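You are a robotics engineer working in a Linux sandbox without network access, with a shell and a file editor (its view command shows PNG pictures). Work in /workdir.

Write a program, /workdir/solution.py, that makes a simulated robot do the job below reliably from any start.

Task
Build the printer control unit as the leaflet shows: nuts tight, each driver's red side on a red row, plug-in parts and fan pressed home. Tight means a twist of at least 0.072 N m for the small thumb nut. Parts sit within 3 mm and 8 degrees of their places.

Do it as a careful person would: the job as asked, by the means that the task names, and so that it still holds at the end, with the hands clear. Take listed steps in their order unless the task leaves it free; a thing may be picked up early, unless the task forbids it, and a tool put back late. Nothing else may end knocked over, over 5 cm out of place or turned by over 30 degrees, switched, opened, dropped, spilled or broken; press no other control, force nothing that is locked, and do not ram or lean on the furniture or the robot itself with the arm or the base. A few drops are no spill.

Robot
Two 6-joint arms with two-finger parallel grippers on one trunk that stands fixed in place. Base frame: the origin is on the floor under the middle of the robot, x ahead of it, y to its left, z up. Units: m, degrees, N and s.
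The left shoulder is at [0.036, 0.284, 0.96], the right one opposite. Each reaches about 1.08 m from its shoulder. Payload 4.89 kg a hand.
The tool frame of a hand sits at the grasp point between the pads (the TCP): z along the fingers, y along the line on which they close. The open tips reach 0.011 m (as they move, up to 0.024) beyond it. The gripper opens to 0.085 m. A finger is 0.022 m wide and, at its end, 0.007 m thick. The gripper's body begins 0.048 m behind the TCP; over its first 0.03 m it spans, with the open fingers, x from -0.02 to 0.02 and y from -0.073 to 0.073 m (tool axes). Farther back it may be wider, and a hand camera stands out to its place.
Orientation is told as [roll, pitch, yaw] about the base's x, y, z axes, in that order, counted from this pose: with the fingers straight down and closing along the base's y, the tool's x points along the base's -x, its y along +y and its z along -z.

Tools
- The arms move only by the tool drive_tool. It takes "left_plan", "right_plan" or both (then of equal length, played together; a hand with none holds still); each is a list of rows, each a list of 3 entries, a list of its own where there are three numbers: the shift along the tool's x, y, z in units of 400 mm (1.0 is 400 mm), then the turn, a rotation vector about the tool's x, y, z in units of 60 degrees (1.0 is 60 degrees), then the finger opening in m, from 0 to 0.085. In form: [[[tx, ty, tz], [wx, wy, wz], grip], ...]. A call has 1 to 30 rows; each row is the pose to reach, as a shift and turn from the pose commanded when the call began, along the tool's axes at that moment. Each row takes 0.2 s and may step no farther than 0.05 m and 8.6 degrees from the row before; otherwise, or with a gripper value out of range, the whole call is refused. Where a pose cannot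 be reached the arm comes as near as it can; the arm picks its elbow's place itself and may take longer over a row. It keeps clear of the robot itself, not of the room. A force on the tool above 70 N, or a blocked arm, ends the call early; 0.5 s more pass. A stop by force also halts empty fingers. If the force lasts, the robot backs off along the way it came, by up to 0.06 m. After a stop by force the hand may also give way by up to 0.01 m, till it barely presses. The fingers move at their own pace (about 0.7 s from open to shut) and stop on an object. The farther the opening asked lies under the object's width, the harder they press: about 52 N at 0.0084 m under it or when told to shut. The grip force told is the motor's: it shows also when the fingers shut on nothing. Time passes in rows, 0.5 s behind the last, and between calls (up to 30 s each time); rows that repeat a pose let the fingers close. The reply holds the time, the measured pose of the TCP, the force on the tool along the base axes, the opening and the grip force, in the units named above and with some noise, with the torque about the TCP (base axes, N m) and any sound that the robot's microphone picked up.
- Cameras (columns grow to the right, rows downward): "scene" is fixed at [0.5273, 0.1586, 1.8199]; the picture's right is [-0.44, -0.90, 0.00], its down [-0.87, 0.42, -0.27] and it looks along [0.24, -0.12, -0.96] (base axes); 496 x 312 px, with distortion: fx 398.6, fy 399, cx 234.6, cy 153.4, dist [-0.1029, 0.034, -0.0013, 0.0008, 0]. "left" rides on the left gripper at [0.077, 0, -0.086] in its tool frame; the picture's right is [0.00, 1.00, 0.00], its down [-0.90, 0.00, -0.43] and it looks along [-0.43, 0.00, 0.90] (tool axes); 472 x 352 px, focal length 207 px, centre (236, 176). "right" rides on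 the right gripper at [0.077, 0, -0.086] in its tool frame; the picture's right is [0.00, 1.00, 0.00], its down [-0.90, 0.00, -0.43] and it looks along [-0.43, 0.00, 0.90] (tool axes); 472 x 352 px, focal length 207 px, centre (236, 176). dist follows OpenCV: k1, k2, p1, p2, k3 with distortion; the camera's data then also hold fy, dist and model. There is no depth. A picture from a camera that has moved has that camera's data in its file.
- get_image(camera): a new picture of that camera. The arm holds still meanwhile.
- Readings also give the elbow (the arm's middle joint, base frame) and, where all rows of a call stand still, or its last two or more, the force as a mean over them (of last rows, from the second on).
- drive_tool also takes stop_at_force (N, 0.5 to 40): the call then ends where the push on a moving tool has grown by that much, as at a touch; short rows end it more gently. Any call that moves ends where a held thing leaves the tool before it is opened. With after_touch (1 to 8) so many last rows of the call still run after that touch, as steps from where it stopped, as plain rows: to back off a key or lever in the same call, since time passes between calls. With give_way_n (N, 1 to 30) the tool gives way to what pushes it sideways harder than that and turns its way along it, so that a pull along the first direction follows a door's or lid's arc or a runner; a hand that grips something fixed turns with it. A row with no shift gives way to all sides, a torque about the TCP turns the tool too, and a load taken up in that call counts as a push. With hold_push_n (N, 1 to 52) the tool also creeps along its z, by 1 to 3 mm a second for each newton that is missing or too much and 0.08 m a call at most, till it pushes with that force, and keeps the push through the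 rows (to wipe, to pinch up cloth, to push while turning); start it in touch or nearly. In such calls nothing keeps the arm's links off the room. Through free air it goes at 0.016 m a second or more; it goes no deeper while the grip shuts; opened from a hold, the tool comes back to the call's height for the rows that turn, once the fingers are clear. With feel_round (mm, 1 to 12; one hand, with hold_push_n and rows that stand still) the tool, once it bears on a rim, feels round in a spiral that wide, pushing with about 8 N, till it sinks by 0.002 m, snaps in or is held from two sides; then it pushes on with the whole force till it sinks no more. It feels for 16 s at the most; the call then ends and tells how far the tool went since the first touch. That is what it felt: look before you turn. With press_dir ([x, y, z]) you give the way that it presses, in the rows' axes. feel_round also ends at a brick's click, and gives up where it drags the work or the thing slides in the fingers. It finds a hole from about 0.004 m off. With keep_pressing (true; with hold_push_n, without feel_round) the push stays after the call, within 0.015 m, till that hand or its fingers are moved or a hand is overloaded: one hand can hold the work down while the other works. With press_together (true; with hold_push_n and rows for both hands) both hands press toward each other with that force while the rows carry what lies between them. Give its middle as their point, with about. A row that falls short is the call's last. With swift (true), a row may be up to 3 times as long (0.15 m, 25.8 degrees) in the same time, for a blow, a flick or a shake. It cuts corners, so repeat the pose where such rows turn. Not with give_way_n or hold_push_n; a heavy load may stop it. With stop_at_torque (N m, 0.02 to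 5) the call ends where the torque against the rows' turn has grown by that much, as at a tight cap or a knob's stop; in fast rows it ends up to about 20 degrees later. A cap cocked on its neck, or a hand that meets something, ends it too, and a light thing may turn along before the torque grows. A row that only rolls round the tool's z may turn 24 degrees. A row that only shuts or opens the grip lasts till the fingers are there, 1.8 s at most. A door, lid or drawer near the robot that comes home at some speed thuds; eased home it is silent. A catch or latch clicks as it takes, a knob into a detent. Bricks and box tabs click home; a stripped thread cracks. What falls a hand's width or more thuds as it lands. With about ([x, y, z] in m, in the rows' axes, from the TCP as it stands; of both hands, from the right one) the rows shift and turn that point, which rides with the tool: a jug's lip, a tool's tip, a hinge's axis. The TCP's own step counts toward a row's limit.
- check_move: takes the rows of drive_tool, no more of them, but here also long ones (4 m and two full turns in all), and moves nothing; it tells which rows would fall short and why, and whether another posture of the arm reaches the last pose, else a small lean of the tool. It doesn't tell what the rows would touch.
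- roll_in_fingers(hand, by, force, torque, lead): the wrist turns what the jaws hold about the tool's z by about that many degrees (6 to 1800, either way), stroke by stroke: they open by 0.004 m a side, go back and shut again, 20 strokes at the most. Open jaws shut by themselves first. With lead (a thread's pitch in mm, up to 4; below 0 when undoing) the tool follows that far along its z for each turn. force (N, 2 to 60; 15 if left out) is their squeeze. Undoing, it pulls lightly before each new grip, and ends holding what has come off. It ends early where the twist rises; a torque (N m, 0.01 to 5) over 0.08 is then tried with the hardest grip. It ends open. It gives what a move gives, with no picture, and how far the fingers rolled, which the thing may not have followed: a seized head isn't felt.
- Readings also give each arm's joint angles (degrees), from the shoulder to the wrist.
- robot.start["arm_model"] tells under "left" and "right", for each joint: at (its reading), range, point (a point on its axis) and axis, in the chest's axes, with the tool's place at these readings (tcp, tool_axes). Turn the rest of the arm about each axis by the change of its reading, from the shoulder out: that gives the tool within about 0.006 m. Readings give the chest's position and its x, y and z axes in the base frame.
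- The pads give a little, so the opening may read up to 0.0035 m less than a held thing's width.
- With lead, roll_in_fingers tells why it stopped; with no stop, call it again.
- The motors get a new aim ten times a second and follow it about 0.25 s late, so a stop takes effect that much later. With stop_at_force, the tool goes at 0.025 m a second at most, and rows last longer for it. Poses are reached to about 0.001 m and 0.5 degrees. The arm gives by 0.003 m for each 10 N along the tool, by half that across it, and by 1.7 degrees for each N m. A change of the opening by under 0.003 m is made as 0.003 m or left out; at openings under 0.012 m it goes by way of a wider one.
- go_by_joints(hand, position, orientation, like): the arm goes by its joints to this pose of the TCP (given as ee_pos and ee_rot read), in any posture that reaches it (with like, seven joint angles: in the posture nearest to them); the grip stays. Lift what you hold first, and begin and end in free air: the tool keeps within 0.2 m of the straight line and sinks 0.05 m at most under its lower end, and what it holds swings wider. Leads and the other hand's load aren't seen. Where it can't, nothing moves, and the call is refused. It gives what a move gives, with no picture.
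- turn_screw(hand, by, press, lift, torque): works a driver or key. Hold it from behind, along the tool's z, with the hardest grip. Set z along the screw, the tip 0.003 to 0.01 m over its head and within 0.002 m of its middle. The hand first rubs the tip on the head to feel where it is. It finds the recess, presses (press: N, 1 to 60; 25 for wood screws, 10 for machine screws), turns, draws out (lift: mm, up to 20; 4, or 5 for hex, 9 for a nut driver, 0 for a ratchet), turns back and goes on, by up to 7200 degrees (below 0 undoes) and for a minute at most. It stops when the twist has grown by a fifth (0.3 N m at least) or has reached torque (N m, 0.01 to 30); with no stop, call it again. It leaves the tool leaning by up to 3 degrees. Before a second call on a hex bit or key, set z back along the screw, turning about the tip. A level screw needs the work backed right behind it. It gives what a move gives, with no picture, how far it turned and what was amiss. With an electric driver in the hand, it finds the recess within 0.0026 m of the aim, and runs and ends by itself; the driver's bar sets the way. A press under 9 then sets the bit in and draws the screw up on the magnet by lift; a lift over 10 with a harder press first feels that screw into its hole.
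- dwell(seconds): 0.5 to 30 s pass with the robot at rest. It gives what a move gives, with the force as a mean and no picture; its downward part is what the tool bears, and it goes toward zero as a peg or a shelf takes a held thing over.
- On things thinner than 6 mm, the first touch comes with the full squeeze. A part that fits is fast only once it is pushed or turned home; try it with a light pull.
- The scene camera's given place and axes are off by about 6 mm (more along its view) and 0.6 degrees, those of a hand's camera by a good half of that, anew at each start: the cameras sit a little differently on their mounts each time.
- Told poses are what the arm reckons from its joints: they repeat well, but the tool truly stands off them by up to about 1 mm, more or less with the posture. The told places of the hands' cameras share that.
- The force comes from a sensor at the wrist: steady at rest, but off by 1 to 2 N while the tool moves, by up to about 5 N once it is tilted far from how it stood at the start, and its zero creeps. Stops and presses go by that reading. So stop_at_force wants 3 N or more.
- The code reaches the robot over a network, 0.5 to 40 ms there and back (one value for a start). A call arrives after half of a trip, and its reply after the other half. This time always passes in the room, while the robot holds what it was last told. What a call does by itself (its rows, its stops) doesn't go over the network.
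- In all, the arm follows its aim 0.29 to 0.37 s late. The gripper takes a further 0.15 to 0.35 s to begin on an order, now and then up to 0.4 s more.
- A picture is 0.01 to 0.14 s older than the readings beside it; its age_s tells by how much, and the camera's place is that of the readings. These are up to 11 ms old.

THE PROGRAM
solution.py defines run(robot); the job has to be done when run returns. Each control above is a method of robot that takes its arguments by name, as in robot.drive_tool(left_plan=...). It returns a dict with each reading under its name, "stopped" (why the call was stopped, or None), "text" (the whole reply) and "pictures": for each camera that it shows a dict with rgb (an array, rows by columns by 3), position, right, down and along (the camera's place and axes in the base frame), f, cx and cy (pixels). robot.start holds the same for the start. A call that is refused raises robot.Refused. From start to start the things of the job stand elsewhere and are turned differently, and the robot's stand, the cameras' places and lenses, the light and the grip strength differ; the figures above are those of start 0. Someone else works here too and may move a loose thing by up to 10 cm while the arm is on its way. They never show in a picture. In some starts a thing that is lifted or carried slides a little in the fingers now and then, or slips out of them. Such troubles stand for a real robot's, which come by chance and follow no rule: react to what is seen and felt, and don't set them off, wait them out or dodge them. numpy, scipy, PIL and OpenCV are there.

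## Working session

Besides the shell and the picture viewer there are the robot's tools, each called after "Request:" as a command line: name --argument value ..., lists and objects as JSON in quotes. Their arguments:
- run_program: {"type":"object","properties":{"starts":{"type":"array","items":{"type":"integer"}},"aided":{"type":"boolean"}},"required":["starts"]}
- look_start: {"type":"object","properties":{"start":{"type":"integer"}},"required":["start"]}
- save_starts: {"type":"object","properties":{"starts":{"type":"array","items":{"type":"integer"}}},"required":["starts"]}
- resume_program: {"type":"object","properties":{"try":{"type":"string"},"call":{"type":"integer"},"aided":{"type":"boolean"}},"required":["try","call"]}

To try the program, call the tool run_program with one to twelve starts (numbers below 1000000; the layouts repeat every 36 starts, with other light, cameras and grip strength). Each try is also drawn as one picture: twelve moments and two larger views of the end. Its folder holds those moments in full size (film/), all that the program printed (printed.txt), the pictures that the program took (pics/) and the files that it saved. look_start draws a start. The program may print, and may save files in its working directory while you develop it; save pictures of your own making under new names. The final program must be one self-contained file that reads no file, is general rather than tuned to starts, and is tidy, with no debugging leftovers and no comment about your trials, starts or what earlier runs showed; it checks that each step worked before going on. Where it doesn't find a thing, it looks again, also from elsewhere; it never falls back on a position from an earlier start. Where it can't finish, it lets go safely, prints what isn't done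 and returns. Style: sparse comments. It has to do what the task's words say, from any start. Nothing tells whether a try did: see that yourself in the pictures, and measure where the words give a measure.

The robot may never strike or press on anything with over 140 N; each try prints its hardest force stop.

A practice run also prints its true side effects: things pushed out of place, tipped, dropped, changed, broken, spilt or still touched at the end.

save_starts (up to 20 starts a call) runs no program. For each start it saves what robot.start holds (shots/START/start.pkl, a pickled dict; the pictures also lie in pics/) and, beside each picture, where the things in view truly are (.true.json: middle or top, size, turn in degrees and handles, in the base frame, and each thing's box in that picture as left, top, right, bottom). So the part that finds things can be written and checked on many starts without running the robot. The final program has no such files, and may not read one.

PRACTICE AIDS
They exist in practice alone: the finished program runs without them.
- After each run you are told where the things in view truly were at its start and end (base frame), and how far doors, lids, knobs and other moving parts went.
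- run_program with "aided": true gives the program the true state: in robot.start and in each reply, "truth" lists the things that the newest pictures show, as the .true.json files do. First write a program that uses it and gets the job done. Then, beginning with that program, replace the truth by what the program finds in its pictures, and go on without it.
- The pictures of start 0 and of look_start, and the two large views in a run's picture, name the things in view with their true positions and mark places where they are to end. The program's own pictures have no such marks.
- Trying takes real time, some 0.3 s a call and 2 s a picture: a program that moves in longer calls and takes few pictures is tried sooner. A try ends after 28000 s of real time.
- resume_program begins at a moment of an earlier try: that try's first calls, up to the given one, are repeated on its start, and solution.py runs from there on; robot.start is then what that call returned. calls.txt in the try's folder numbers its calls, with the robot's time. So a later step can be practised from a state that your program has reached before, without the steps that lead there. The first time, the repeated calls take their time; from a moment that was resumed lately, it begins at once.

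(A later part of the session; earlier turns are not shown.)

```bash
cd /workdir && cat dev/p8_job.py
```

```text
# ---------------------------------------------------------------- moving about

class Workcell:
    """Both arms, and what they know of the table."""

    def __init__(self, robot):
        readings = dict(robot.start)
        self.arms = [Arm(robot, hand, readings) for hand in HANDS]
        self.scene = Scene()

    def other(self, arm):
        return self.arms[arm is self.arms[0]]

    def room(self, arm, T, opening):
        """Free mm round the hand and what it holds, the table included."""
        solids = [(gripper(round(opening)), T)] + ([(arm.held.shape, T @ arm.hold)] if arm.held else [])
        return min(min(self.scene.room(*solid), self.scene.height(*solid)) for solid in solids)

    def route(self, arm, T, opening):
        """Poses that lead up, across and down to T, clear of everything known."""
        scene, start, hand = self.scene, arm.pose, gripper(round(opening))
        first, last = joints(arm.hand, start), joints(arm.hand, T)
        count = int(max(gap(start, T)[0] / 35, np.abs(last - first).max() / 12)) + 1
        stations = [frame(start[:3, 3] * (1 - t) + T[:3, 3] * t, tool_pose(arm.hand, first * (1 - t) + last * t))
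                    for t in np.linspace(0, 1, count + 1)]
        ceiling = 35 if arm.held or count < 3 else 100
        lifts = []
        for S in stations:
            S[0, 3] -= max(apply(S, hand.corners)[:, 0].max() + 0.016 - scene.back, 0) * (count > 2)
            lift = max(ceiling - scene.height(hand, S), 0)
            while lift < 150 and self.room(arm, shifted(S, Z * lift * MM), opening) < (15 if count > 2 else 5):
                lift += 10
            lifts.append(lift)
        for k, S in enumerate(stations):
            S[2, 3] += max(lifts[max(k - 1, 0):k + 2]) * MM
            while joints(arm.hand, S)[2] < JOINT_LOW[2]:
                S[:2, 3] += unit(SHOULDER * MIRROR[arm.hand] - S[:3, 3])[:2] * 3 * MM
        path, step = [start], 25 if arm.held else 40
        for S in stations[:1] * 2 + stations[1:] + stations[-1:] + [T]:
            path += straight(path[-1], S, step)
        return path[1:]

    def travel(self, arm, T, opening=None, alone=True):
        if alone:
            self.park(self.other(arm))
        widest = arm.width if opening is None else max(arm.width, opening)
        stopped = arm.follow(self.route(arm, T, np.clip(widest, 0, 85)) + [T], opening)
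        if stopped or gap(arm.pose, T)[0] > 5:
            raise Setback(f'the {arm.hand} arm did not arrive: {stopped}')

    def park(self, arm):
        place = np.array([0.6, 0.44, self.scene.table + 0.2]) * MIRROR[arm.hand]
        if np.linalg.norm(arm.pose[:3, 3] - place) > 0.02:
            self.travel(arm, downward(place), alone=False)

    def vantage(self, point, arms=None, unlike=()):
        """An arm and a pose for a close look at a point, from another side than the given views."""
        options = []
        for arm, yaw, lean, distance in itertools.product(arms or self.arms, range(0, 360, 30), (0, 15, 30), (55, 80, 110)):
            outward = unit((point - SHOULDER * MIRROR[arm.hand]) * (1, 1, 0))
            T = above(frame(point, rot(np.cross(outward, Z) * lean * DEG) @ rot(Z * yaw * DEG) @ DOWN), distance)
            sight = unit(apply(T, CAMERA[:3, 3]) - point)
            if not arm.held and arm.leeway(T, shifted(T, Z * 0.04)) > 0:
                cost = np.abs(joints(arm.hand, T) - joints(arm.hand, arm.pose)).max() / 150 + distance / 40
                cost += 3 * ramp(sight[2], 0.9, 1) + 3 * ramp(sight[2], 0.7, 0.4)
                cost += sum(3 * ramp(sight @ unit(view.pose[:3, 3] - point), 0.8, 1) for view in unlike)
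                options.append((cost, arm, T))
        for _, arm, T in sorted(options, key=lambda option: option[0]):
            if self.room(arm, T, 85) > 10 and not self.scene.hidden(T @ arm.mount, point):
                return arm, T
        raise Setback('found no place to look from')

    def sweep(self):
        """Pictures of the whole table, each arm taking its own half."""
        views = []
        for arm in self.arms:
            for x, pitch, ys in ((0.73, 0, (0.09, 0.29, 0.49)), (0.87, -10, (0.49, 0.29, 0.09))):
                for y in ys:
                    if arm.line(downward(np.array([x, y, 0.9]) * MIRROR[arm.hand], 0, pitch), 85, rest=1):
                        raise Setback('an arm was stopped above the table')
                    views.append(arm.look())
            arm.line(downward(np.array([0.6, 0.44, 0.93]) * MIRROR[arm.hand]))
        return views

    def survey(self):
        """Finds everything on the table anew, but for what is built already."""
        scene, first = self.scene, self.scene.sides is None
        for arm in self.arms if not first else ():
            self.park(arm)
        views = self.sweep()
        for arm in self.arms if first else ():
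            arm.mount = find_mount([view for view in views if view.arm is arm][1])
        T = scene.find_large('supply', 'warm', views, np.arange(0.69, 0.78, 0.02) if first else [scene.table])
        if T is None:
            raise Setback('the supply is not to be seen')
        T = refine(SHAPES['supply'], T, nearest_views(views, T[:3, 3], 5), (3, 3, 5 if first else 0.3, 0.05, 0.05, 1)).pose
        if first:
            scene.things, scene.table = [Thing('supply', T)], T[2, 3]
            scene.things[0].placed = True
            scene.find_bounds(views)
        scene.shift(scene.one('supply'), T)
        scene.things = [thing for thing in scene.things if thing.placed or thing.kind == 'rest']
        if not scene.one('board'):
            T = scene.find_large('board', 'blue', views, scene.table + np.array([12] if first else [0, 12, 30, 50]) * MM)
            if T is None:
                raise Setback('the board is not to be seen')
            scene.things.append(Thing('board', T))
        if first:
            calibrate(views, scene.things)
            scene.table = scene.one('supply').pose[2, 3]
            scene.things.append(Thing('rest', scene.one('board').pose))
        scene.find_caddy(views)
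        scene.take_in(views)
        scene.sides = [extreme(thing.centre[1] for thing in scene.things if thing.kind != 'other') for extreme in (min, max)]

    def look_at(self, point, target=None, unlike=(), wanted=None):
        arm, T = self.vantage(point, unlike=unlike)
        self.travel(arm, T, 85)
        view = arm.look()
        self.scene.review(view, target, wanted)
        return view

    def search(self, kind, near, radius):
        """Looks closely at the table, outward from a point, until one more thing of a kind turns up."""
        scene, views, known = self.scene, [], len(self.scene.loose(kind))
        grid = itertools.product(np.arange(scene.front + 0.02, scene.back - 0.01, 0.035), np.arange(-0.56, 0.6, 0.035))
        points = [near * (1, 1, 0)] + [np.array([x, y, 0]) for x, y in grid]
        points = sorted((point for point in points if np.linalg.norm(point - points[0]) < radius),
                        key=lambda point: np.linalg.norm(point - points[0]))
        for wanted, point in itertools.product((1, 2), points):
            point = point + Z * (scene.table + 8 * MM)
            while min(thing.distance(point) for thing in scene.things if thing.placed) < 0:
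                point = point + Z * 8 * MM
            seen = [view for view in scene.witnesses(views, point) if np.linalg.norm(view.pose[:3, 3] - point) < 0.25]
            if len(seen) < wanted:
                with contextlib.suppress(Setback):
                    views.append(self.look_at(point, None, seen, kind))
                if len(scene.loose(kind)) > known:
                    return


# ---------------------------------------------------------------- taking, passing and putting down

class Handler(Workcell):
    def __init__(self, robot):
        super().__init__(robot)
        self.misses = []

    def grasp_room(self, thing, grasp):
        """How to carry out a grasp here: its cost, the tool's pose and the opening to come in with; or None."""
        scene, shut = self.scene, gripper(round(grasp.width))
        T = thing.pose @ grasp.tool
        floor = 0.8 + (scene.height(*thing.solid) if thing.kind not in LANDMARK else 0)
        deepest = max(max(floor, 0.8) - scene.height(shut, T), 0) / -T[2, 2]
        for short in (0, 1, 2, 3, 5, 7, 9, 11):
            S = above(T, deepest + short)
            if bite(thing.shape, inv(thing.pose) @ S, grasp.width) < (1.4 if short < 4 or grasp.use == 'move' else 4):
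                return None
            if scene.room(shut, S, [thing]) > 0.3:
                break
        else:
            return None
        options = []
        for margin in (14, 9, 6):
            opening = max(round(grasp.width + margin), 13)
            room = min(scene.room(gripper(opening), above(S, back)) for back in (2, 14, 28))
            options.append((0.6 * max(3.5 - room, 0) + (14 - margin) / 10 + short / 3, S, opening, room))
            if room > 3.5:
                break
        best = min(options, key=lambda option: option[0])
        return best[:3] if best[3] > 0.8 else None

    def best_grasp(self, things, uses):
        """The cheapest workable way to take one of the things; uses(arm, thing, grasp, T) tells the cost of what follows."""
        best = (np.inf,)
        for least, grasps in ((0, usual_grasps), (6, awkward_grasps)):
            options = [(self.grasp_cost(arm, thing, grasp), arm, thing, grasp)
                       for thing in things if best[0] > least for grasp in grasps(thing) for arm in self.arms]
            for cost, arm, thing, grasp in sorted(options, key=lambda option: option[0]):
                if cost >= best[0]:
                    break
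                way = self.grasp_room(thing, grasp)
                if way and cost + way[0] < best[0]:
                    extra = uses(arm, thing, grasp, way[1])
                    if extra is not None and self.scene.lodged(thing) and self.brace(self.other(arm), way[1]) is None:
                        extra += 10
                    if extra is not None and cost + way[0] + extra < best[0]:
                        best = (cost + way[0] + extra, arm, thing, grasp, *way[1:])
        return best[1:] or None

    def grasp_cost(self, arm, thing, grasp):
        T = thing.pose @ grasp.tool
        if T[2, 2] > -0.6 or arm.leeway(T, above(T, 45)) <= 0:
            return np.inf
        cost = grasp.cost + 2 * (1 + T[2, 2]) + np.abs(joints(arm.hand, T) - joints(arm.hand, arm.pose)).max() / 200
        alike = [np.linalg.norm(miss[:3, 3] - T[:3, 3]) < 10 * MM and abs(miss[:3, 1] @ T[:3, 1]) > 0.95 for miss in self.misses]
        cost += 4 * (grasp.use != 'move' and thing.perched(self.scene))
        return cost + 2.5 * sum(alike) + thing.failures + 4 * ramp(thing.quality, 0.55, 0.3)

    def pick(self, find, uses):
        """Takes one of the things that find() gives, after a fresh look at it from above the grasp."""
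        scene, looks, vanished = self.scene, [], []
        for _ in range(12):
            things = find()
            if not things:
                raise Missing('it is not to be seen')
            unsure = [thing for thing in things if thing.perched(scene) and len(thing.views) < 2 and thing.failures < 2]
            if unsure:
                unsure[0].failures += 1
                self.look_at(unsure[0].centre, unsure[0], scene.recent)
                continue
            plan = self.best_grasp([thing for thing in things if thing.perched(scene)] or things, uses)
            if not plan:
                thing = min(things, key=lambda thing: thing.failures)
                thing.failures += 1
                if thing.failures >= 2 and not self.draw_out(thing) and thing.failures >= 4:
                    raise Setback('there is no way to take hold of it')
                self.look_at(thing.centre, thing, thing.views[:2])
                continue
            arm, thing, grasp, T, opening = plan
            for back, wide in ((35, 85), (35, opening + 20), (50, 85), (50, opening), (70, opening)):
                if self.room(arm, above(T, back), min(wide, 85)) > 8:
                    break
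            blind = (thing.failures >= 2 or any(np.linalg.norm(thing.centre - point) < 12 * MM for point in vanished)
                     or scene.exposure(above(T, back) @ arm.mount, thing) < 0.5)
            distance, angle = gap(arm.pose, T)
            if looks and thing.views[:1] == looks[-1:] and (blind or looks[-1].arm is arm and distance < 90 and angle < 50):
                return self.take(*plan)
            count = len(scene.loose(thing.kind))
            if blind:
                looks.append(self.look_at(thing.centre, thing, looks))
            else:
                self.travel(arm, above(T, back), min(wide, 85))
                looks.append(arm.look())
                scene.review(looks[-1], thing)
            if len(scene.loose(thing.kind)) < count:
                NOTE('gone', thing.kind)
                vanished.append(thing.centre)
                self.search(thing.kind, thing.centre, 0.13)
        raise Setback('it could not be made out well enough')

    def strokes(self, thing):
        """The ways to slide a thing with a fingertip on its top to where it can be gripped: arm, first pose, shift."""
        scene, hand, dots = self.scene, gripper(0), apply(thing.pose, thing.shape.dots)
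        top = dots[dots[:, 2] > dots[:, 2].max() - 1.5 * MM].mean(0)
        poses = [downward(top, yaw, lean) for lean in (0, -12, 12, -24, 24, -36, 36) for yaw in range(0, 360, 15)]
        poses = [T @ frame(np.array([(PAD - 2) * -np.sign(T[2, 0].round(3)), 0, -fingertip(0)]) * MM) for T in poses]
        poses = [(arm, T) for T in poses for arm in self.arms
                 if arm.leeway(T, above(T, 30)) > 0 and scene.room(hand, shifted(T, Z * MM), [thing]) > 0.3]
        raised = shifted(thing.pose, Z * 1.5 * MM)
        least = min(scene.room(thing.shape, raised, [thing]), 1) - 1
        for distance, turn in itertools.product((30, 55, 80), sorted(range(-165, 181, 15), key=abs)):
            shift = rot(Z * turn * DEG) @ X * -distance * MM
            steps = np.outer(np.linspace(0, 1, distance // 4)[1:], shift)
            if (top + shift)[0] < scene.front + 0.04 or any(scene.room(thing.shape, shifted(raised, step), [thing]) < least for step in steps):
                continue
            scene.things.remove(thing)
            grippable = self.best_grasp([Thing(thing.kind, shifted(thing.pose, shift * 0.7))], lambda *_: 0)
            scene.things.append(thing)
            for arm, T in poses if grippable else ():
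                if arm.leeway(shifted(T, shift)) > 0 and all(scene.room(hand, shifted(T, step + Z * MM), [thing]) > 0.3 for step in steps):
                    yield arm, T, shift

    def draw_out(self, thing):
        """Slides a small part that the fingers cannot get round to a freer place; tells whether there was a way."""
        arm, T, shift = next(self.strokes(thing) if thing.shape.radius < 0.03 else iter(()), (None,) * 3)
        if not arm:
            return False
        self.travel(arm, above(T, 20), 0)
        self.scene.recent = []
        touched = arm.line(shifted(T, -Z * 3 * MM), step=3, rest=1, stop_at_force=3)
        NOTE('draw out', thing.kind, bool(touched), (arm.pose[:3, 3] - T[:3, 3]) / MM, shift / MM, T[:3, 2])
        if touched:
            arm.line(shifted(arm.pose, shift), step=3, hold_push_n=4, press_dir=(-arm.pose[2, :3]).tolist(), stop_at_force=12)
            thing.pose, thing.views = shifted(thing.pose, (arm.pose[:3, 3] - T[:3, 3]) * (1, 1, 0)), []
        arm.line(above(arm.pose, 25), step=8)
        return True

    def take(self, arm, thing, grasp, T, opening):
        scene, shut = self.scene, gripper(round(grasp.width))
        self.travel(arm, above(T, 18), opening)
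        scene.recent = []
        arm.grip(opening)
        advance = fingertip(grasp.width) - fingertip(opening)
        lowest = thing.kind not in LANDMARK and scene.height(shut, T) < scene.height(*thing.solid) + 1.3
        touched = arm.line(above(T, -(2.2 + advance) * lowest), step=4, rest=1, stop_at_force=4)
        early = -apply(inv(T), arm.pose[:3, 3])[2] / MM
        NOTE('descent', thing.kind, grasp.use, 'lowest', lowest, 'touched', bool(touched), 'early %.1f' % early, arm.force)
        if touched:
            arm.line(above(arm.pose, 0.8 + max(advance, 0)))
        hold = inv(T if touched and lowest and early < 1 else arm.pose) @ thing.pose
        arm.span = grasp.width
        if not touched or early < 2:
            arm.grip(0)
        NOTE('grip', 'width %.1f of %.1f' % (arm.width, grasp.width))
        if grasp.use == 'move' and arm.gripping and 2.5 < arm.width < grasp.width + 6:
            arm.span = arm.width
        if not arm.fitting:
            self.misses.append(T)
            arm.grip(opening)
            arm.line(above(T, 30), step=10)
            raise Setback('the fingers did not get hold of it')
        arm.held, arm.hold, arm.shaken = thing, hold, False
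        if thing.kind != 'supply':
            scene.things.remove(thing)
            helper = scene.lodged(thing) and self.hold_caddy(arm)
            lifted = shifted(arm.pose, Z * 9 * MM)
            stuck = arm.follow(straight(arm.pose, lifted, 5) + straight(lifted, above(lifted, 18), 6), stop_at_force=30 if helper else 6)
            NOTE('lifted', stuck, arm.force, arm.width) if helper else 0
            if helper:
                helper.ease_off()
                helper.line(shifted(above(helper.pose, 50), Z * 20 * MM), step=12)
            if stuck and arm.gripping:
                self.misses.append(T)
                self.let_go(arm)
                raise Setback('it is stuck')
            self.check_grip(arm)
        return arm, grasp

    def brace(self, helper, busy):
        """A pose in which a hand's fingertips bear on the caddy, close to the other hand at the pose busy; or None."""
        scene, hand, busy = self.scene, gripper(0), Thing('other', busy, gripper(20))
        points = apply(scene.one('caddy').pose, np.array(list(itertools.product(range(-78, 79, 26), (-30, 0, 30), [12]))) * MM)
        for point in sorted(points, key=lambda point: np.linalg.norm(point - busy.pose[:3, 3])):
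            outward = unit((point - SHOULDER * MIRROR[helper.hand]) * (1, 1, 0))
            for lean, swing, yaw in itertools.product((25, 35), (0, -30, 30, -60, 60), range(0, 360, 45)):
                R = rot(np.cross(rot(Z * swing * DEG) @ outward, Z) * lean * DEG) @ rot(Z * yaw * DEG) @ DOWN
                T = above(frame(point + Z * 12 * MM, R), fingertip(0))
                if ((above(T, 240) - above(busy.pose, 240))[1, 3] * MIRROR[helper.hand][1] > 0.18 and helper.leeway(T, above(T, 50)) > 2
                        and min(busy.distance(apply(shifted(T, Z * z), hand.dots[::5])).min() for z in (-0.02, 0.02)) > 10 * MM
                        and scene.room(hand, shifted(T, -Z * 15 * MM), scene.all('caddy')) > 3):
                    return T
        return None

    def hold_caddy(self, arm):
        """Has the other hand hold the caddy down while this one pulls a part out of it; gives that hand, or None."""
        helper = self.other(arm)
        T = self.brace(helper, arm.pose)
        NOTE('brace', T)
        if T is None:
            return None
        self.reach_in(helper, above(T, 45), 0)
        helper.line(T, step=12)
        helper.line(shifted(T, -Z * 22 * MM), step=4, stop_at_force=4)
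        helper.follow([helper.pose] * 6, hold_push_n=25, press_dir=(-helper.pose[2, :3]).tolist(), keep_pressing=True)
        return helper

    def reach_in(self, arm, T, opening):
        """Brings a hand close to the other one, which stays where it is."""
        busy = self.other(arm)
        self.scene.things.append(Thing('other', busy.pose, gripper(round(busy.span))))
        try:
            self.travel(arm, T, opening, alone=False)
        finally:
            self.scene.things.pop()

    def check_grip(self, arm):
        if not arm.gripping:
            raise Setback('it slipped from the fingers')
        if not arm.fitting:
            arm.span, arm.shaken = arm.width, True

    def measure_hold(self, arm, view):
        """Finds how the part sits in the fingers now; it may have slid."""
        self.check_grip(arm)
        kind, shape, T, others = arm.held.kind, arm.held.shape, view.tool @ arm.hold, self.scene.others(None)
        pivot = frame(apply(view.tool, Z * (fingertip(arm.span) - 3) * MM), view.tool)
        fits = [refine(shape, T, [view], (1.5, 0.25, 1, 0.7, 0.3 if kind in ROUND else 3, 0.7), others, pivot, (3, 2, 1.5))]
        slides, spreads = [(3, 0, 0), (-3, 0, 0), (0, 3, 0), (0, 0, 8), (0, 0, -8)], (1.5, 0.25, 1.5, 0.7, 4, 0.7)
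        if arm.shaken or fits[0].quality < 0.2:
            slides = itertools.product((-4, 0, 4), (-3, 0, 3, 6, 9), (-8, 0, 8))
            spreads = (2, 2, 2, 3, 4, 3) if arm.shaken else spreads
        for x, z, pitch in slides:
            slid = pivot @ frame(np.array([x, 0, z]) * MM) @ spin(Y, pitch) @ inv(pivot) @ T
            fits.append(refine(shape, slid, [view], spreads, others, pivot, (3, 2, 1.5)))
        fit = max(fits, key=lambda fit: fit.quality + 0.13 * (fit is fits[0]))
        change = inv(pivot) @ fit.pose @ inv(T) @ pivot
        NOTE('hold', kind, view.number, 'q', round(fits[0].quality, 2), round(fit.quality, 2), len(fits), 'moved', (change[:3, 3] / MM).round(2), (rotvec(change) / DEG).round(1))
        arm.seen = fit.quality > 0.4 and kind not in FUSES
        if fit.quality > 0.15:
            arm.hold = inv(view.tool) @ fit.pose
        if arm.shaken and fit.quality < 0.4:
            raise Setback('it has turned in the fingers')
        arm.shaken = False
        if kind == 'driver' and arm.hold[2, 2] < -0.9 and turned_round(view, view.tool @ arm.hold):
            NOTE('FLIP')
            arm.hold = arm.hold @ spin(Z, 180)

    def let_go(self, arm, margin=10, back=25):
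        thing = arm.held
        thing.pose, thing.views = arm.pose @ arm.hold, []
        arm.grip(max(arm.span + margin, 12.5))
        arm.held = None
        if thing not in self.scene.things:
            self.scene.things.append(thing)
        arm.line(above(arm.pose, back), step=8)
        return thing

    def spots(self, near, step=0.02):
        """Places on the table with how much free room they have, in mm, and how far they are from a point."""
        scene = self.scene
        points = np.array(list(itertools.product(np.arange(scene.front + 0.03, scene.back - 0.07, step),
                                                 np.arange(*scene.sides, step), [scene.table + 5 * MM])))
        free = np.min([thing.distance(points) for thing in scene.things], 0)
        return points, free / MM, np.linalg.norm((points - near)[:, :2], axis=1) / MM

    def meeting(self, giver, grasp):
        """A pose of the part, low over the table, where the other hand can take it with this grasp; and its cost."""
        taker, own = self.other(giver), inv(giver.hold)
        local = axes(unit(own[:3, 2] - grasp.tool[:3, 2]), -unit(own[:3, 2] + grasp.tool[:3, 2]))
        points, free, far = self.spots(giver.pose[:3, 3], 0.04)
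        costs = far / 150 + 3 * ramp(free, 50, 0) + 3 * ramp(points[:, 0] - self.scene.front, 0.12, 0.03) + 4 * np.abs(points[:, 1])
        options = [(costs[k] + abs(yaw) / 40 + abs(tip) / 15 + height / 40, k, yaw, tip, height) for k in np.argsort(costs)[:25]
                   for yaw in (0, -20, 20, -40, 40) for tip in (0, -12, 12) for height in (55, 80, 115)]
        facing = axes(-Y * MIRROR[giver.hand], Z)
        for cost, k, yaw, tip, height in sorted(options):
            R = rot(Z * yaw * DEG) @ rot(X * tip * DEG) @ facing @ local.T
            P = frame(points[k] + Z * height * MM - R @ giver.held.shape.centre, R)
            A, B = P @ own, P @ grasp.tool
            if (giver.leeway(A, above(A, 50)) > 2 and taker.leeway(B, above(B, 50)) > 2
                    and self.room(giver, A, giver.span + 12) > 14 and self.room(taker, B, grasp.width + 12) > 14):
                return cost, P
        return None

    def passable(self, giver, grasp):
        """Whether the other hand's fingers stay clear of the giver's with this grasp."""
        own, T = gripper(round(giver.span)), giver.hold @ grasp.tool
        return min(own.distance(apply(T, gripper(round(grasp.width + margin)).dots)).min() for margin in (0, 12)) > 1.2 * MM

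    def hand_over(self, giver, grasps):
        """Passes the part to the other hand, which takes it with one of the grasps."""
        taker, thing = self.other(giver), giver.held
        options = [(self.meeting(giver, grasp), cost + grasp.cost, grasp) for cost, grasp in grasps[:8]]
        options = [(found[0] + cost, found[1], grasp) for found, cost, grasp in options if found]
        if not options:
            raise Setback('the hands cannot meet')
        _, P, grasp = min(options, key=lambda option: option[0])
        self.travel(giver, P @ inv(giver.hold))
        self.measure_hold(giver, giver.look())
        if not self.passable(giver, grasp):
            raise Setback('it has slid too far into the fingers to be passed on')
        T, opening = giver.pose @ giver.hold @ grasp.tool, grasp.width + 12
        self.reach_in(taker, above(T, 45), opening)
        self.check_grip(giver)
        taker.line(above(T, 12), step=12)
        touched = taker.line(T, step=4, rest=1, stop_at_force=4)
        early = -apply(inv(T), taker.pose[:3, 3])[2] / MM
        taker.span = grasp.width
        if early < 2:
            if touched:
                taker.line(above(taker.pose, 1))
            taker.grip(0)
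        NOTE('handover', 'touched', bool(touched), 'early %.1f' % early, 'width %.1f of %.1f' % (taker.width, grasp.width), giver.force, taker.force)
        if not taker.fitting:
            taker.grip(opening)
            taker.line(above(T, 50), step=12)
            raise Setback('the other hand did not get hold of it')
        hold = inv(taker.pose) @ giver.pose @ giver.hold
        giver.grip(max(giver.span + 12, 13))
        giver.held, taker.held, taker.hold, taker.shaken = None, thing, hold, False
        giver.line(above(giver.pose, 50), step=12)
        self.check_grip(taker)
        return taker

    def resting_place(self, arm, thing, hold, width, pickers=(), keep_out=None, use=None):
        """A tool pose that lays the thing down where one of the pickers can take it well; or None.

        Without pickers the thing goes down just as it is held, wherever there is room.
        """
        scene, shape, kind = self.scene, thing.shape, thing.kind
        points, free, far = self.spots(thing.centre)
        if keep_out:
            free = np.minimum(free, keep_out(points))
        free -= min(shape.radius / MM, 55)
        costs = far / 100 + 6 * ramp(free, 35, 8) + 3 * ramp(points[:, 0] - scene.front - shape.radius, 0.06, 0.01)
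        good = [k for k in np.argsort(costs) if free[k] > 8 and points[k, 0] > scene.front + min(shape.radius, 0.05) + 0.01
                and any(picker.spans(points[k]) for picker in pickers or [arm])][:40]
        level, up = thing.pose[:3, :3], thing.pose[2, :3]
        if pickers:
            rests = [R @ rest for rest in RESTS[kind] for R in turns(kind) if -0.5 < rest[2] and (rest[2] < 0.9 or kind in STANDING)]
            rest = max(rests, key=lambda rest: rest @ up - abs(rest @ inv(hold)[:3, 1]))
            level = level @ Rotation.align_vectors([up], [rest])[0].as_matrix()
        shut, yaws = gripper(round(width)), sorted(range(-150, 181, 30), key=abs)
        for k, yaw in itertools.product(good, yaws):
            R = rot(Z * yaw * DEG) @ level
            P = frame(points[k] - R @ shape.centre, R)
            P[2, 3] -= scene.height(shape, P) * MM
            T = P @ inv(hold)
            T[2, 3] -= min(scene.height(shut, T), 0) * MM
            if (T[2, 2] < -0.55 and arm.leeway(T, above(T, 30)) > 0 and scene.room(gripper(round(width + 12)), T) > 6
                    and scene.room(shape, P) > 8 and (not pickers or self.takeable(Thing(kind, P), pickers, use))):
                return T
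        return None

    def takeable(self, thing, pickers, use):
        """Whether one of the pickers could take the thing with room to spare, by a grasp that use gives a cost for."""
        for grasp, picker in itertools.product(top_grasps(thing.kind) + side_grasps(thing.kind), pickers):
            T = thing.pose @ grasp.tool
            if T[2, 2] < -0.9 and picker.leeway(T, above(T, 45)) > 5 and (not use or use(picker, grasp, grasp.tool) is not None):
                way = self.grasp_room(thing, grasp)
                if way and self.scene.room(gripper(way[2]), way[1], [thing]) > 8:
                    return True
        return False

    def put_down(self, arm, pickers, keep_out=None, use=None):
        arm.held.pose = arm.pose @ arm.hold
        for wanted in (pickers, ()):
            T = self.resting_place(arm, arm.held, arm.hold, arm.span, wanted, keep_out, use)
            if T is not None:
                self.travel(arm, shifted(T, Z * 15 * MM))
                self.check_grip(arm)
                return self.set_free(arm, 20)
        raise Setback('there is no place to put it down')

    def set_free(self, arm, depth):
        """Lowers the held thing until it touches, and lets it go."""
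        if arm.line(shifted(arm.pose, -Z * depth * MM), step=4, rest=1, stop_at_force=4):
            arm.line(shifted(arm.pose, Z * 0.6 * MM))
        return self.let_go(arm)
```

```bash
cd /workdir && cat dev/p9_build.py
```

```text
# ---------------------------------------------------------------- building the unit

class Slot:
    """A place for a part on the supply or the board. entry is how many mm above its seat the part first meets it."""

    def __init__(self, kind, base, x, y, z, entry):
        self.kind, self.base, self.offset, self.entry = kind, base, frame(np.array([x, y, z]) * MM), entry
        self.fit = {'standoff': 'loose', 'board': 'loose', 'nut': 'screw'}.get(kind, 'push')
        self.thing, self.arm, self.turn, self.snaps, self.done = None, None, 0, 0, False

    def seat(self, scene):
        return self.seats(scene)[self.turn]

    def seats(self, scene):
        seat = scene.one(self.base).pose @ self.offset
        return [seat @ frame(R=R) for R in turns(self.kind)] if self.kind not in KEYED else [seat]

    def point(self, site):
        """Where the slot will be with the supply at this site."""
        return apply(site, self.offset[:3, 3] + Z * (DECK + STANDOFF_TOP) * MM * (self.base == 'board'))


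KEYED = ('board', 'driver')
TWIST = 0.13


def leaflet():
    """The slots in the order in which the leaflet fills them."""
    board = DECK + STANDOFF_TOP
    return [*(Slot('standoff', 'supply', x, y, DECK, STUD_TOP - DECK - 1.5) for x, y in STUDS),
            Slot('board', 'supply', 0, 0, board, STUD_TOP - board - 1.5),
            *(Slot('nut', 'supply', x, y, board + PCB_TOP, STUD_TOP - board - PCB_TOP - 0.9) for x, y in STUDS),
            *(Slot(kind, 'board', x, y, SOCKET_TOP, -SHAPES[kind].corners[:, 2].min() / MM)
              for kind in ('driver', *FUSES, 'plug', 'relay') for x, y in SOCKETS[kind]),
            Slot('fan', 'supply', 0, 0, BLOCK_TOP, 6.9)]


class Builder(Handler):
    def __init__(self, robot):
        super().__init__(robot)
        self.slots = leaflet()

    def setters(self, slot, site):
        """The arms that reach a slot with the supply at this site."""
        return [arm for arm in self.arms if arm.spans(slot.point(site) + Z * (SHAPES[slot.kind].corners[:, 2].max() + 0.03))]

    def pickers(self, kind, setters):
        """The arms that should take a part from the table so that one of the setters gets it."""
        return setters if kind in ROUND + ('board',) else [self.other(arm) for arm in setters]

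    def lane(self, site, points):
        """How many mm points lie outside the ground that the supply needs, on its way and at the site."""
        supply = self.scene.one('supply')
        local, way = (apply(inv(supply.pose), p)[..., :2] for p in (points, site[:3, 3]))
        outside = [np.linalg.norm(np.maximum(np.abs(local - way * t) - supply.shape.half[0, :2], 0), axis=-1)
                   for t in np.linspace(0, 1, 12)]
        return np.min(outside, 0) / MM, outside[-1] / MM

    def in_the_way(self, site):
        things = [thing for thing in self.scene.things if not thing.placed]
        lanes = [self.lane(site, apply(thing.pose, thing.shape.corners if thing.shape.radius < 0.03 else thing.shape.dots[::9]))
                 for thing in things]
        start = self.scene.one('supply').pose
        return [thing for thing, (passing, staying) in zip(things, lanes)
                if passing.min() < min(6, self.lane(start, apply(thing.pose, thing.shape.corners))[0].min() - 1)
                or staying.min() < (5 if thing.kind in FIXTURES else 18)]

    def choose_site(self):
        """Where the supply should stand so that the hands reach all slots, with the least clearing and carrying."""
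        scene, supply, options = self.scene, self.scene.one('supply'), []
        for way in itertools.product(np.arange(0, -0.27, -0.015), np.arange(-0.24, 0.25, 0.015), [0]):
            site = shifted(supply.pose, way)
            if (apply(site, supply.shape.corners)[:, 0].min() < scene.front - 5 * MM
                    or max(slot.point(site)[0] for slot in self.slots) > scene.back - 0.105):
                continue
            pickers = [self.pickers(slot.kind, self.setters(slot, site)) for slot in self.slots]
            if all(pickers):
                options.append((6 * np.linalg.norm(way), site, pickers))
        reach = {thing: [arm for arm in self.arms if arm.spans(thing.centre)] for thing in scene.things}
        best = (np.inf, None)
        for cost, site, pickers in sorted(options, key=lambda option: option[0]):
            blocking = self.in_the_way(site) if cost < best[0] else [supply]
            if not any(thing.kind in FIXTURES + ('board', 'large nut') for thing in blocking):
                for slot, arms in zip(self.slots, pickers):
                    cost += 0.1 * (len(arms) == 1) + np.mean([thing in blocking or not set(arms) & set(reach[thing])
                                                              for thing in scene.loose(slot.kind)] or 0)
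                best = min(best, (cost, site), key=lambda option: option[0])
        return best[1]

    def draw_supply(self, site):
        scene, supply = self.scene, self.scene.one('supply')

        def uses(arm, thing, grasp, T):
            end = shifted(T, site[:3, 3] - supply.pose[:3, 3])
            return 0 if arm.leeway(end, above(end, 40)) > 0 else None

        arm, _ = self.pick(lambda: [supply], uses)
        arm.line(shifted(arm.pose, (site[:3, 3] - supply.pose[:3, 3]) * (1, 1, 0)), step=5, rest=1, stop_at_force=35)
        NOTE('dragged', arm.force, arm.width)
        self.let_go(arm, back=45)
        arm.grip(85)
        scene.review(arm.look(), supply)

    def position_supply(self):
        """Clears a lane and draws the supply to where both hands can work on it."""
        scene, supply = self.scene, self.scene.one('supply')
        site = self.choose_site()
        NOTE('site', site[:3, 3], [t.kind for t in self.in_the_way(site)])
        for _ in range(14):
            blocking = self.in_the_way(site)
            if not blocking:
                break
            self.clear(blocking, site)
        if gap(site, supply.pose)[0] > 5:
            self.draw_supply(site)

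    def clear(self, blocking, site):
        def keep_out(points):
            passing, staying = self.lane(site, points)
            return np.minimum(passing + 15, staying - 12) * (passing > 18)

        def pickers(thing):
            return self.pickers(thing.kind, self.setters(next(slot for slot in self.slots if slot.kind == thing.kind), site))

        def uses(arm, thing, grasp, T):
            place = self.resting_place(arm, thing, inv(T) @ thing.pose, grasp.width, pickers(thing), keep_out)
            return None if place is None else 0

        arm, _ = self.pick(lambda: [thing for thing in self.in_the_way(site) if thing.kind in FROM_ABOVE], uses)
        self.put_down(arm, pickers(arm.held), keep_out)

    def berth(self, arm, slot, tool, width):
        """The cost and the number of the best seat for a part held with the tool so; or None."""
        options, now = [], joints(arm.hand, arm.pose)[5]
        for k, seat in enumerate(slot.seats(self.scene)):
            T = seat @ tool
            if arm.leeway(T, shifted(T, Z * 0.04)) > 0:
                roll = joints(arm.hand, T)[5]
                options.append((abs(roll) / 200 + abs(roll - now) / 400, k, T))
        best, strays = (np.inf,), [thing for thing in self.scene.loose(slot.kind) if thing.perched(self.scene)] * (not arm.held)
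        for cost, k, T in sorted(options, key=lambda option: option[0]):
            if cost < best[0]:
                room = min(self.scene.room(gripper(round(width + margin)), above(T, margin / 4), strays) for margin in (0, 5))
                best = min(best, (cost + 0.5 * max(2 - room, 0), k)) if room > 0.2 else best
        return best if len(best) > 1 else None

    def fetch(self, slot):
        """Gets a part for the slot into a hand that can set it in."""
        @functools.lru_cache(maxsize=None)
        def takers(arm):
            found = [(self.berth(arm, slot, grasp.tool, grasp.width), grasp) for grasp in top_grasps(slot.kind)
                     if grasp.tool[2, 2] < -0.999 and (slot.kind not in ROUND or abs(grasp.tool[0, 1]) > 0.999)]
            return [(berth[0], grasp) for berth, grasp in found if berth]

        def direct(arm, grasp, tool):
            if grasp.use == 'set':
                berth = self.berth(arm, slot, tool, grasp.width)
                return berth and berth[0]
            return 0 if grasp.use == 'pass' and takers(self.other(arm)) else None

        def uses(arm, thing, grasp, T):
            cost = direct(arm, grasp, inv(thing.pose) @ T)
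            if cost is None and self.resting_place(arm, thing, inv(T) @ thing.pose, grasp.width, pickers, use=direct) is not None:
                return 3 * (grasp.use != 'move')
            return cost

        pickers = self.pickers(slot.kind, [arm for arm in self.arms if takers(arm)])
        if not pickers:
            raise Setback('neither hand can get at its place')
        for _ in range(6):
            arm, grasp = self.pick(lambda: self.scene.loose(slot.kind), uses)
            if direct(arm, grasp, inv(arm.hold)) is None:
                self.put_down(arm, pickers, use=direct)
            elif grasp.use == 'set':
                return arm
            else:
                return self.hand_over(arm, [option for option in takers(self.other(arm)) if self.passable(arm, option[1])])
        raise Setback('it could not be brought within reach')

    def sight(self, arm, slot):
        """Measures the slot's base, and the part in the fingers, in one picture."""
        view, base = arm.look(), self.scene.one(slot.base)
        if not self.scene.locate(base, view, [(arm.held.shape, view.tool @ arm.hold)] if arm.held else []):
            raise Moved(f'the {base.kind} is not where it was')
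        NOTE(DEBUG[-1])
        if arm.held:
            self.measure_hold(arm, view)
        return view

    def aim(self, arm, slot):
        """Brings the held part to just above its slot."""
        for attempt in range(5):
            berth = self.berth(arm, slot, inv(arm.hold), arm.span)
            if not berth:
                raise Setback('it cannot be set in as it is held')
            slot.turn = berth[1] if attempt == 0 else slot.turn
            hover = shifted(slot.seat(self.scene) @ inv(arm.hold), Z * (slot.entry + 3) * MM)
            off, turned = gap(arm.pose, hover)
            if attempt == 0 or off > 12 or turned > 8:
                self.travel(arm, shifted(hover, Z * 7 * MM))
            else:
                if off < 1.2 and turned < 1.5:
                    return
                arm.line(hover, step=5, rest=1)
            self.sight(arm, slot)
        raise Setback('it does not keep still in the fingers')

    def rise(self, arm, slot):
        """How many mm the held part stands above its seat."""
        return ((arm.pose @ arm.hold)[2, 3] - slot.seat(self.scene)[2, 3]) / MM

    def touch(self, arm, slot, aside=0.0):
        """Lowers the held part until it bears, so many mm beside its seat; gives its height over the seat."""
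        T = slot.seat(self.scene) @ inv(arm.hold) @ frame(Y * aside * MM)
        if self.rise(arm, slot) < slot.entry + 1:
            arm.line(shifted(arm.pose, Z * 4 * MM), step=4)
        arm.settle(shifted(T, Z * (slot.entry + 3) * MM))
        arm.line(shifted(T, -Z * 1.5 * MM), step=2, rest=1, stop_at_force=5)
        self.check_grip(arm)
        NOTE('touch', slot.kind, aside, 'rise %.1f' % self.rise(arm, slot), (apply(inv(T), arm.pose[:3, 3])[:2] / MM).round(1))
        return self.rise(arm, slot)

    def slip_on(self, arm, slot, radius):
        """Lowers a part over its studs, feeling for them if it bears on their tips; tells whether it went on."""
        def on():
            return self.rise(arm, slot) < 2 if slot.fit == 'loose' else self.rise(arm, slot) < slot.entry + 2 and arm.caught()

        self.touch(arm, slot)
        if not on():
            arm.feel(8, radius)
            NOTE('  felt: rise %.1f' % self.rise(arm, slot))
            self.check_grip(arm)
            return on()
        return True

    def press_in(self, arm, slot, radius):
        """Pushes a plug-in part into its socket; tells whether it went in.

        A first touch on the rim tells how far the part is from the camera, which a picture leaves unsure.
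        """
        hand, snaps = gripper(round(arm.span)), arm.snaps
        aside = max((-2.2, 2.2), key=lambda y: self.scene.room(hand, arm.pose @ frame(np.array([0, y, 3]) * MM)))
        error = self.touch(arm, slot, aside) - slot.entry
        if abs(error) > 4:
            return False
        part = arm.pose @ arm.hold
        sight = part[:3, 3] - (arm.pose @ arm.mount)[:3, 3] if arm.seen else Z
        arm.hold = inv(arm.pose) @ shifted(part, -sight / sight[2] * error * MM)
        if self.touch(arm, slot) > slot.entry - 0.6:
            arm.feel(25, radius)
            NOTE('  felt: rise %.1f' % self.rise(arm, slot))
        if arm.snaps == snaps and self.rise(arm, slot) < slot.entry - 0.6:
            arm.press((25, 50, 52))
            NOTE('  pushed: rise %.1f' % self.rise(arm, slot), arm.force)
        self.check_grip(arm)
        if arm.snaps > snaps or self.rise(arm, slot) < slot.entry + 0.5 and arm.caught():
            return True
        arm.hold = inv(arm.pose) @ shifted(arm.pose @ arm.hold, Z * (slot.entry - self.rise(arm, slot)) * MM)
        return False

    def insert(self, arm, slot):
        for radius in (2, 3, 4):
            self.aim(arm, slot)
            if (self.press_in if slot.fit == 'push' else self.slip_on)(arm, slot, radius):
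                return
            held_fast = arm.line(shifted(arm.pose, Z * max(slot.entry + 6 - self.rise(arm, slot), 4) * MM), step=3, stop_at_force=arm.force[2] + 8)
            self.check_grip(arm)
            if held_fast:
                NOTE('held fast')
                return
        raise Setback('it does not go in')

    def upright(self, arm, slot, height, opening):
        """The tool straight over a slot, turned much as it is now, with the fingertips so many mm above the seat."""
        point = apply(slot.seat(self.scene), Z * (height + fingertip(opening)) * MM)
        return frame(point, Rotation.align_vectors([-Z], [arm.pose[:3, 2]])[0].as_matrix() @ arm.pose[:3, :3])

    def probe(self, arm, slot):
        """Touches the part in a slot with shut fingers, presses a plug-in part home, and gives its height over the seat."""
        T = self.upright(arm, slot, SHAPES[slot.kind].corners[:, 2].max() / MM, 0)
        clear = shifted(T, Z * (slot.entry + 7) * MM)
        arm.line(shifted(arm.pose, Z * max(clear[2, 3] - arm.pose[2, 3], 0)), step=8)
        arm.line(clear, 0, step=8, rest=4)
        touched = arm.line(shifted(T, -Z * 3 * MM), step=3, rest=1, stop_at_force=4)
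        rise = (arm.pose[2, 3] - T[2, 3]) / MM if touched else np.inf
        NOTE('probe', slot.kind, '%.1f' % rise)
        if slot.fit == 'push' and rise < slot.entry + 1.5:
            arm.press((25, 50) if rise < 2 else (25, 50, 52, 62))
            rise = (arm.pose[2, 3] - T[2, 3]) / MM
            NOTE('pressed', '%.1f' % rise, arm.force)
        arm.line(clear, step=8)
        return rise

    def roll(self, arm, slot, by, lead):
        """Rolls the nut in a slot between the fingers, which find its middle, and moves the unit's known place along."""
        reply = arm.call('roll_in_fingers', hand=arm.hand, by=by, force=15, torque=TWIST * (1 if by > 0 else 3), lead=lead)
        arm.opening = arm.width
        supply, off = self.scene.one('supply'), (arm.pose[:3, 3] - slot.seat(self.scene)[:3, 3]) * (1, 1, 0)
        self.scene.shift(supply, shifted(supply.pose, off))
        NOTE('rolled', reply['fingers rolled'], reply['stopped'], (off / MM).round(1))
        return reply['stopped']

    def tighten(self, arm, slot):
        """Turns a nut that sits on its stud down until it is tight; takes it off again if it binds on the way."""
        for by, lead in ((360, 0.7), (1050, 0.1), (1050, 0.1), (1050, 0.1), (1050, 0.1)):
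            stopped = self.roll(arm, slot, by, lead)
            if stopped and self.probe(arm, slot) < 2.2:
                return True
            if stopped:
                arm.line(self.upright(arm, slot, 20, 16), 25, step=8, rest=3)
            arm.line(self.upright(arm, slot, 8.5, 16), 25, step=4, rest=1, stop_at_force=6)
        if stopped:
            self.roll(arm, slot, -1800, -0.7)
            arm.grip(0)
            arm.line(shifted(arm.pose, Z * 15 * MM), step=3, stop_at_force=6)
            arm.held, arm.hold, arm.span = slot.thing, inv(self.upright(arm, slot, 5, 16)) @ slot.seat(self.scene), 15.6
        return False

    def fill(self, slot):
        scene = self.scene
        if slot.thing:
            self.travel(slot.arm, self.upright(slot.arm, slot, slot.thing.shape.corners[:, 2].max() / MM + 15, 0), 25)
            self.sight(slot.arm, slot)
            if slot.fit == 'screw':
                slot.arm.line(self.upright(slot.arm, slot, 8.5, 16), step=4, rest=1, stop_at_force=6)
        else:
            if not any(arm.spans(slot.point(scene.one('supply').pose)) for arm in self.arms):
                self.position_supply()
            slot.arm = self.fetch(slot)
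            slot.snaps = slot.arm.snaps
            self.insert(slot.arm, slot)
            slot.thing = self.let_go(slot.arm, 6, 0 if slot.fit == 'screw' else 12)
            slot.thing.pose, slot.thing.placed = slot.seat(scene), True
        arm = slot.arm
        if slot.fit == 'screw':
            slot.done = self.tighten(arm, slot)
        else:
            slot.done = slot.fit == 'loose' or self.probe(arm, slot) < (2.5 if arm.snaps > slot.snaps else 1)
        if not slot.done:
            thing, slot.thing = slot.thing, None
            thing.placed = False
            scene.things.remove(thing)
            if not arm.held:
                self.search(slot.kind, thing.centre, 0.1)
            raise Setback('it is not home')

    def recover(self):
        """Frees the hands after a setback, and looks for what they have lost."""
        lost = []
        for arm in self.arms:
            if arm.held:
                arm.grip(0)
        for arm in sorted(self.arms, key=lambda arm: bool(arm.held and arm.gripping)):
            if arm.held and arm.held.kind == 'supply':
                self.let_go(arm)
            elif arm.held and arm.gripping:
                with contextlib.suppress(Setback):
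                    self.put_down(arm, self.arms)
            if arm.held and arm.gripping:
                self.set_free(arm, self.scene.height(arm.held.shape, arm.pose @ arm.hold) + 5)
            elif arm.held:
                lost.append((arm.held.kind, arm.pose[:3, 3]))
                arm.held = None
            if self.room(arm, arm.pose, arm.opening) < 25:
                arm.line(above(arm.pose, 30), step=10)
        for kind, point in lost:
            NOTE('lost', kind)
            if kind != 'board':
                self.search(kind, point, 0.15)
        if self.scene.sides and not self.scene.one('board'):
            self.survey()

    def attempt(self, step, kind=None):
        """Carries out a step, taking it up again after setbacks; gives the reason if it cannot be done."""
        setback = None
        for _ in range(6):
            try:
                if setback:
                    self.recover()
                if isinstance(setback, Moved):
                    self.survey()
                if isinstance(setback, Missing) and kind:
                    self.search(kind, self.scene.one('supply').centre, 1)
                return step()
            except Setback as caught:
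                setback = caught
                NOTE('SETBACK', kind, repr(caught), traceback.extract_tb(caught.__traceback__)[-1].name)
        return setback
```

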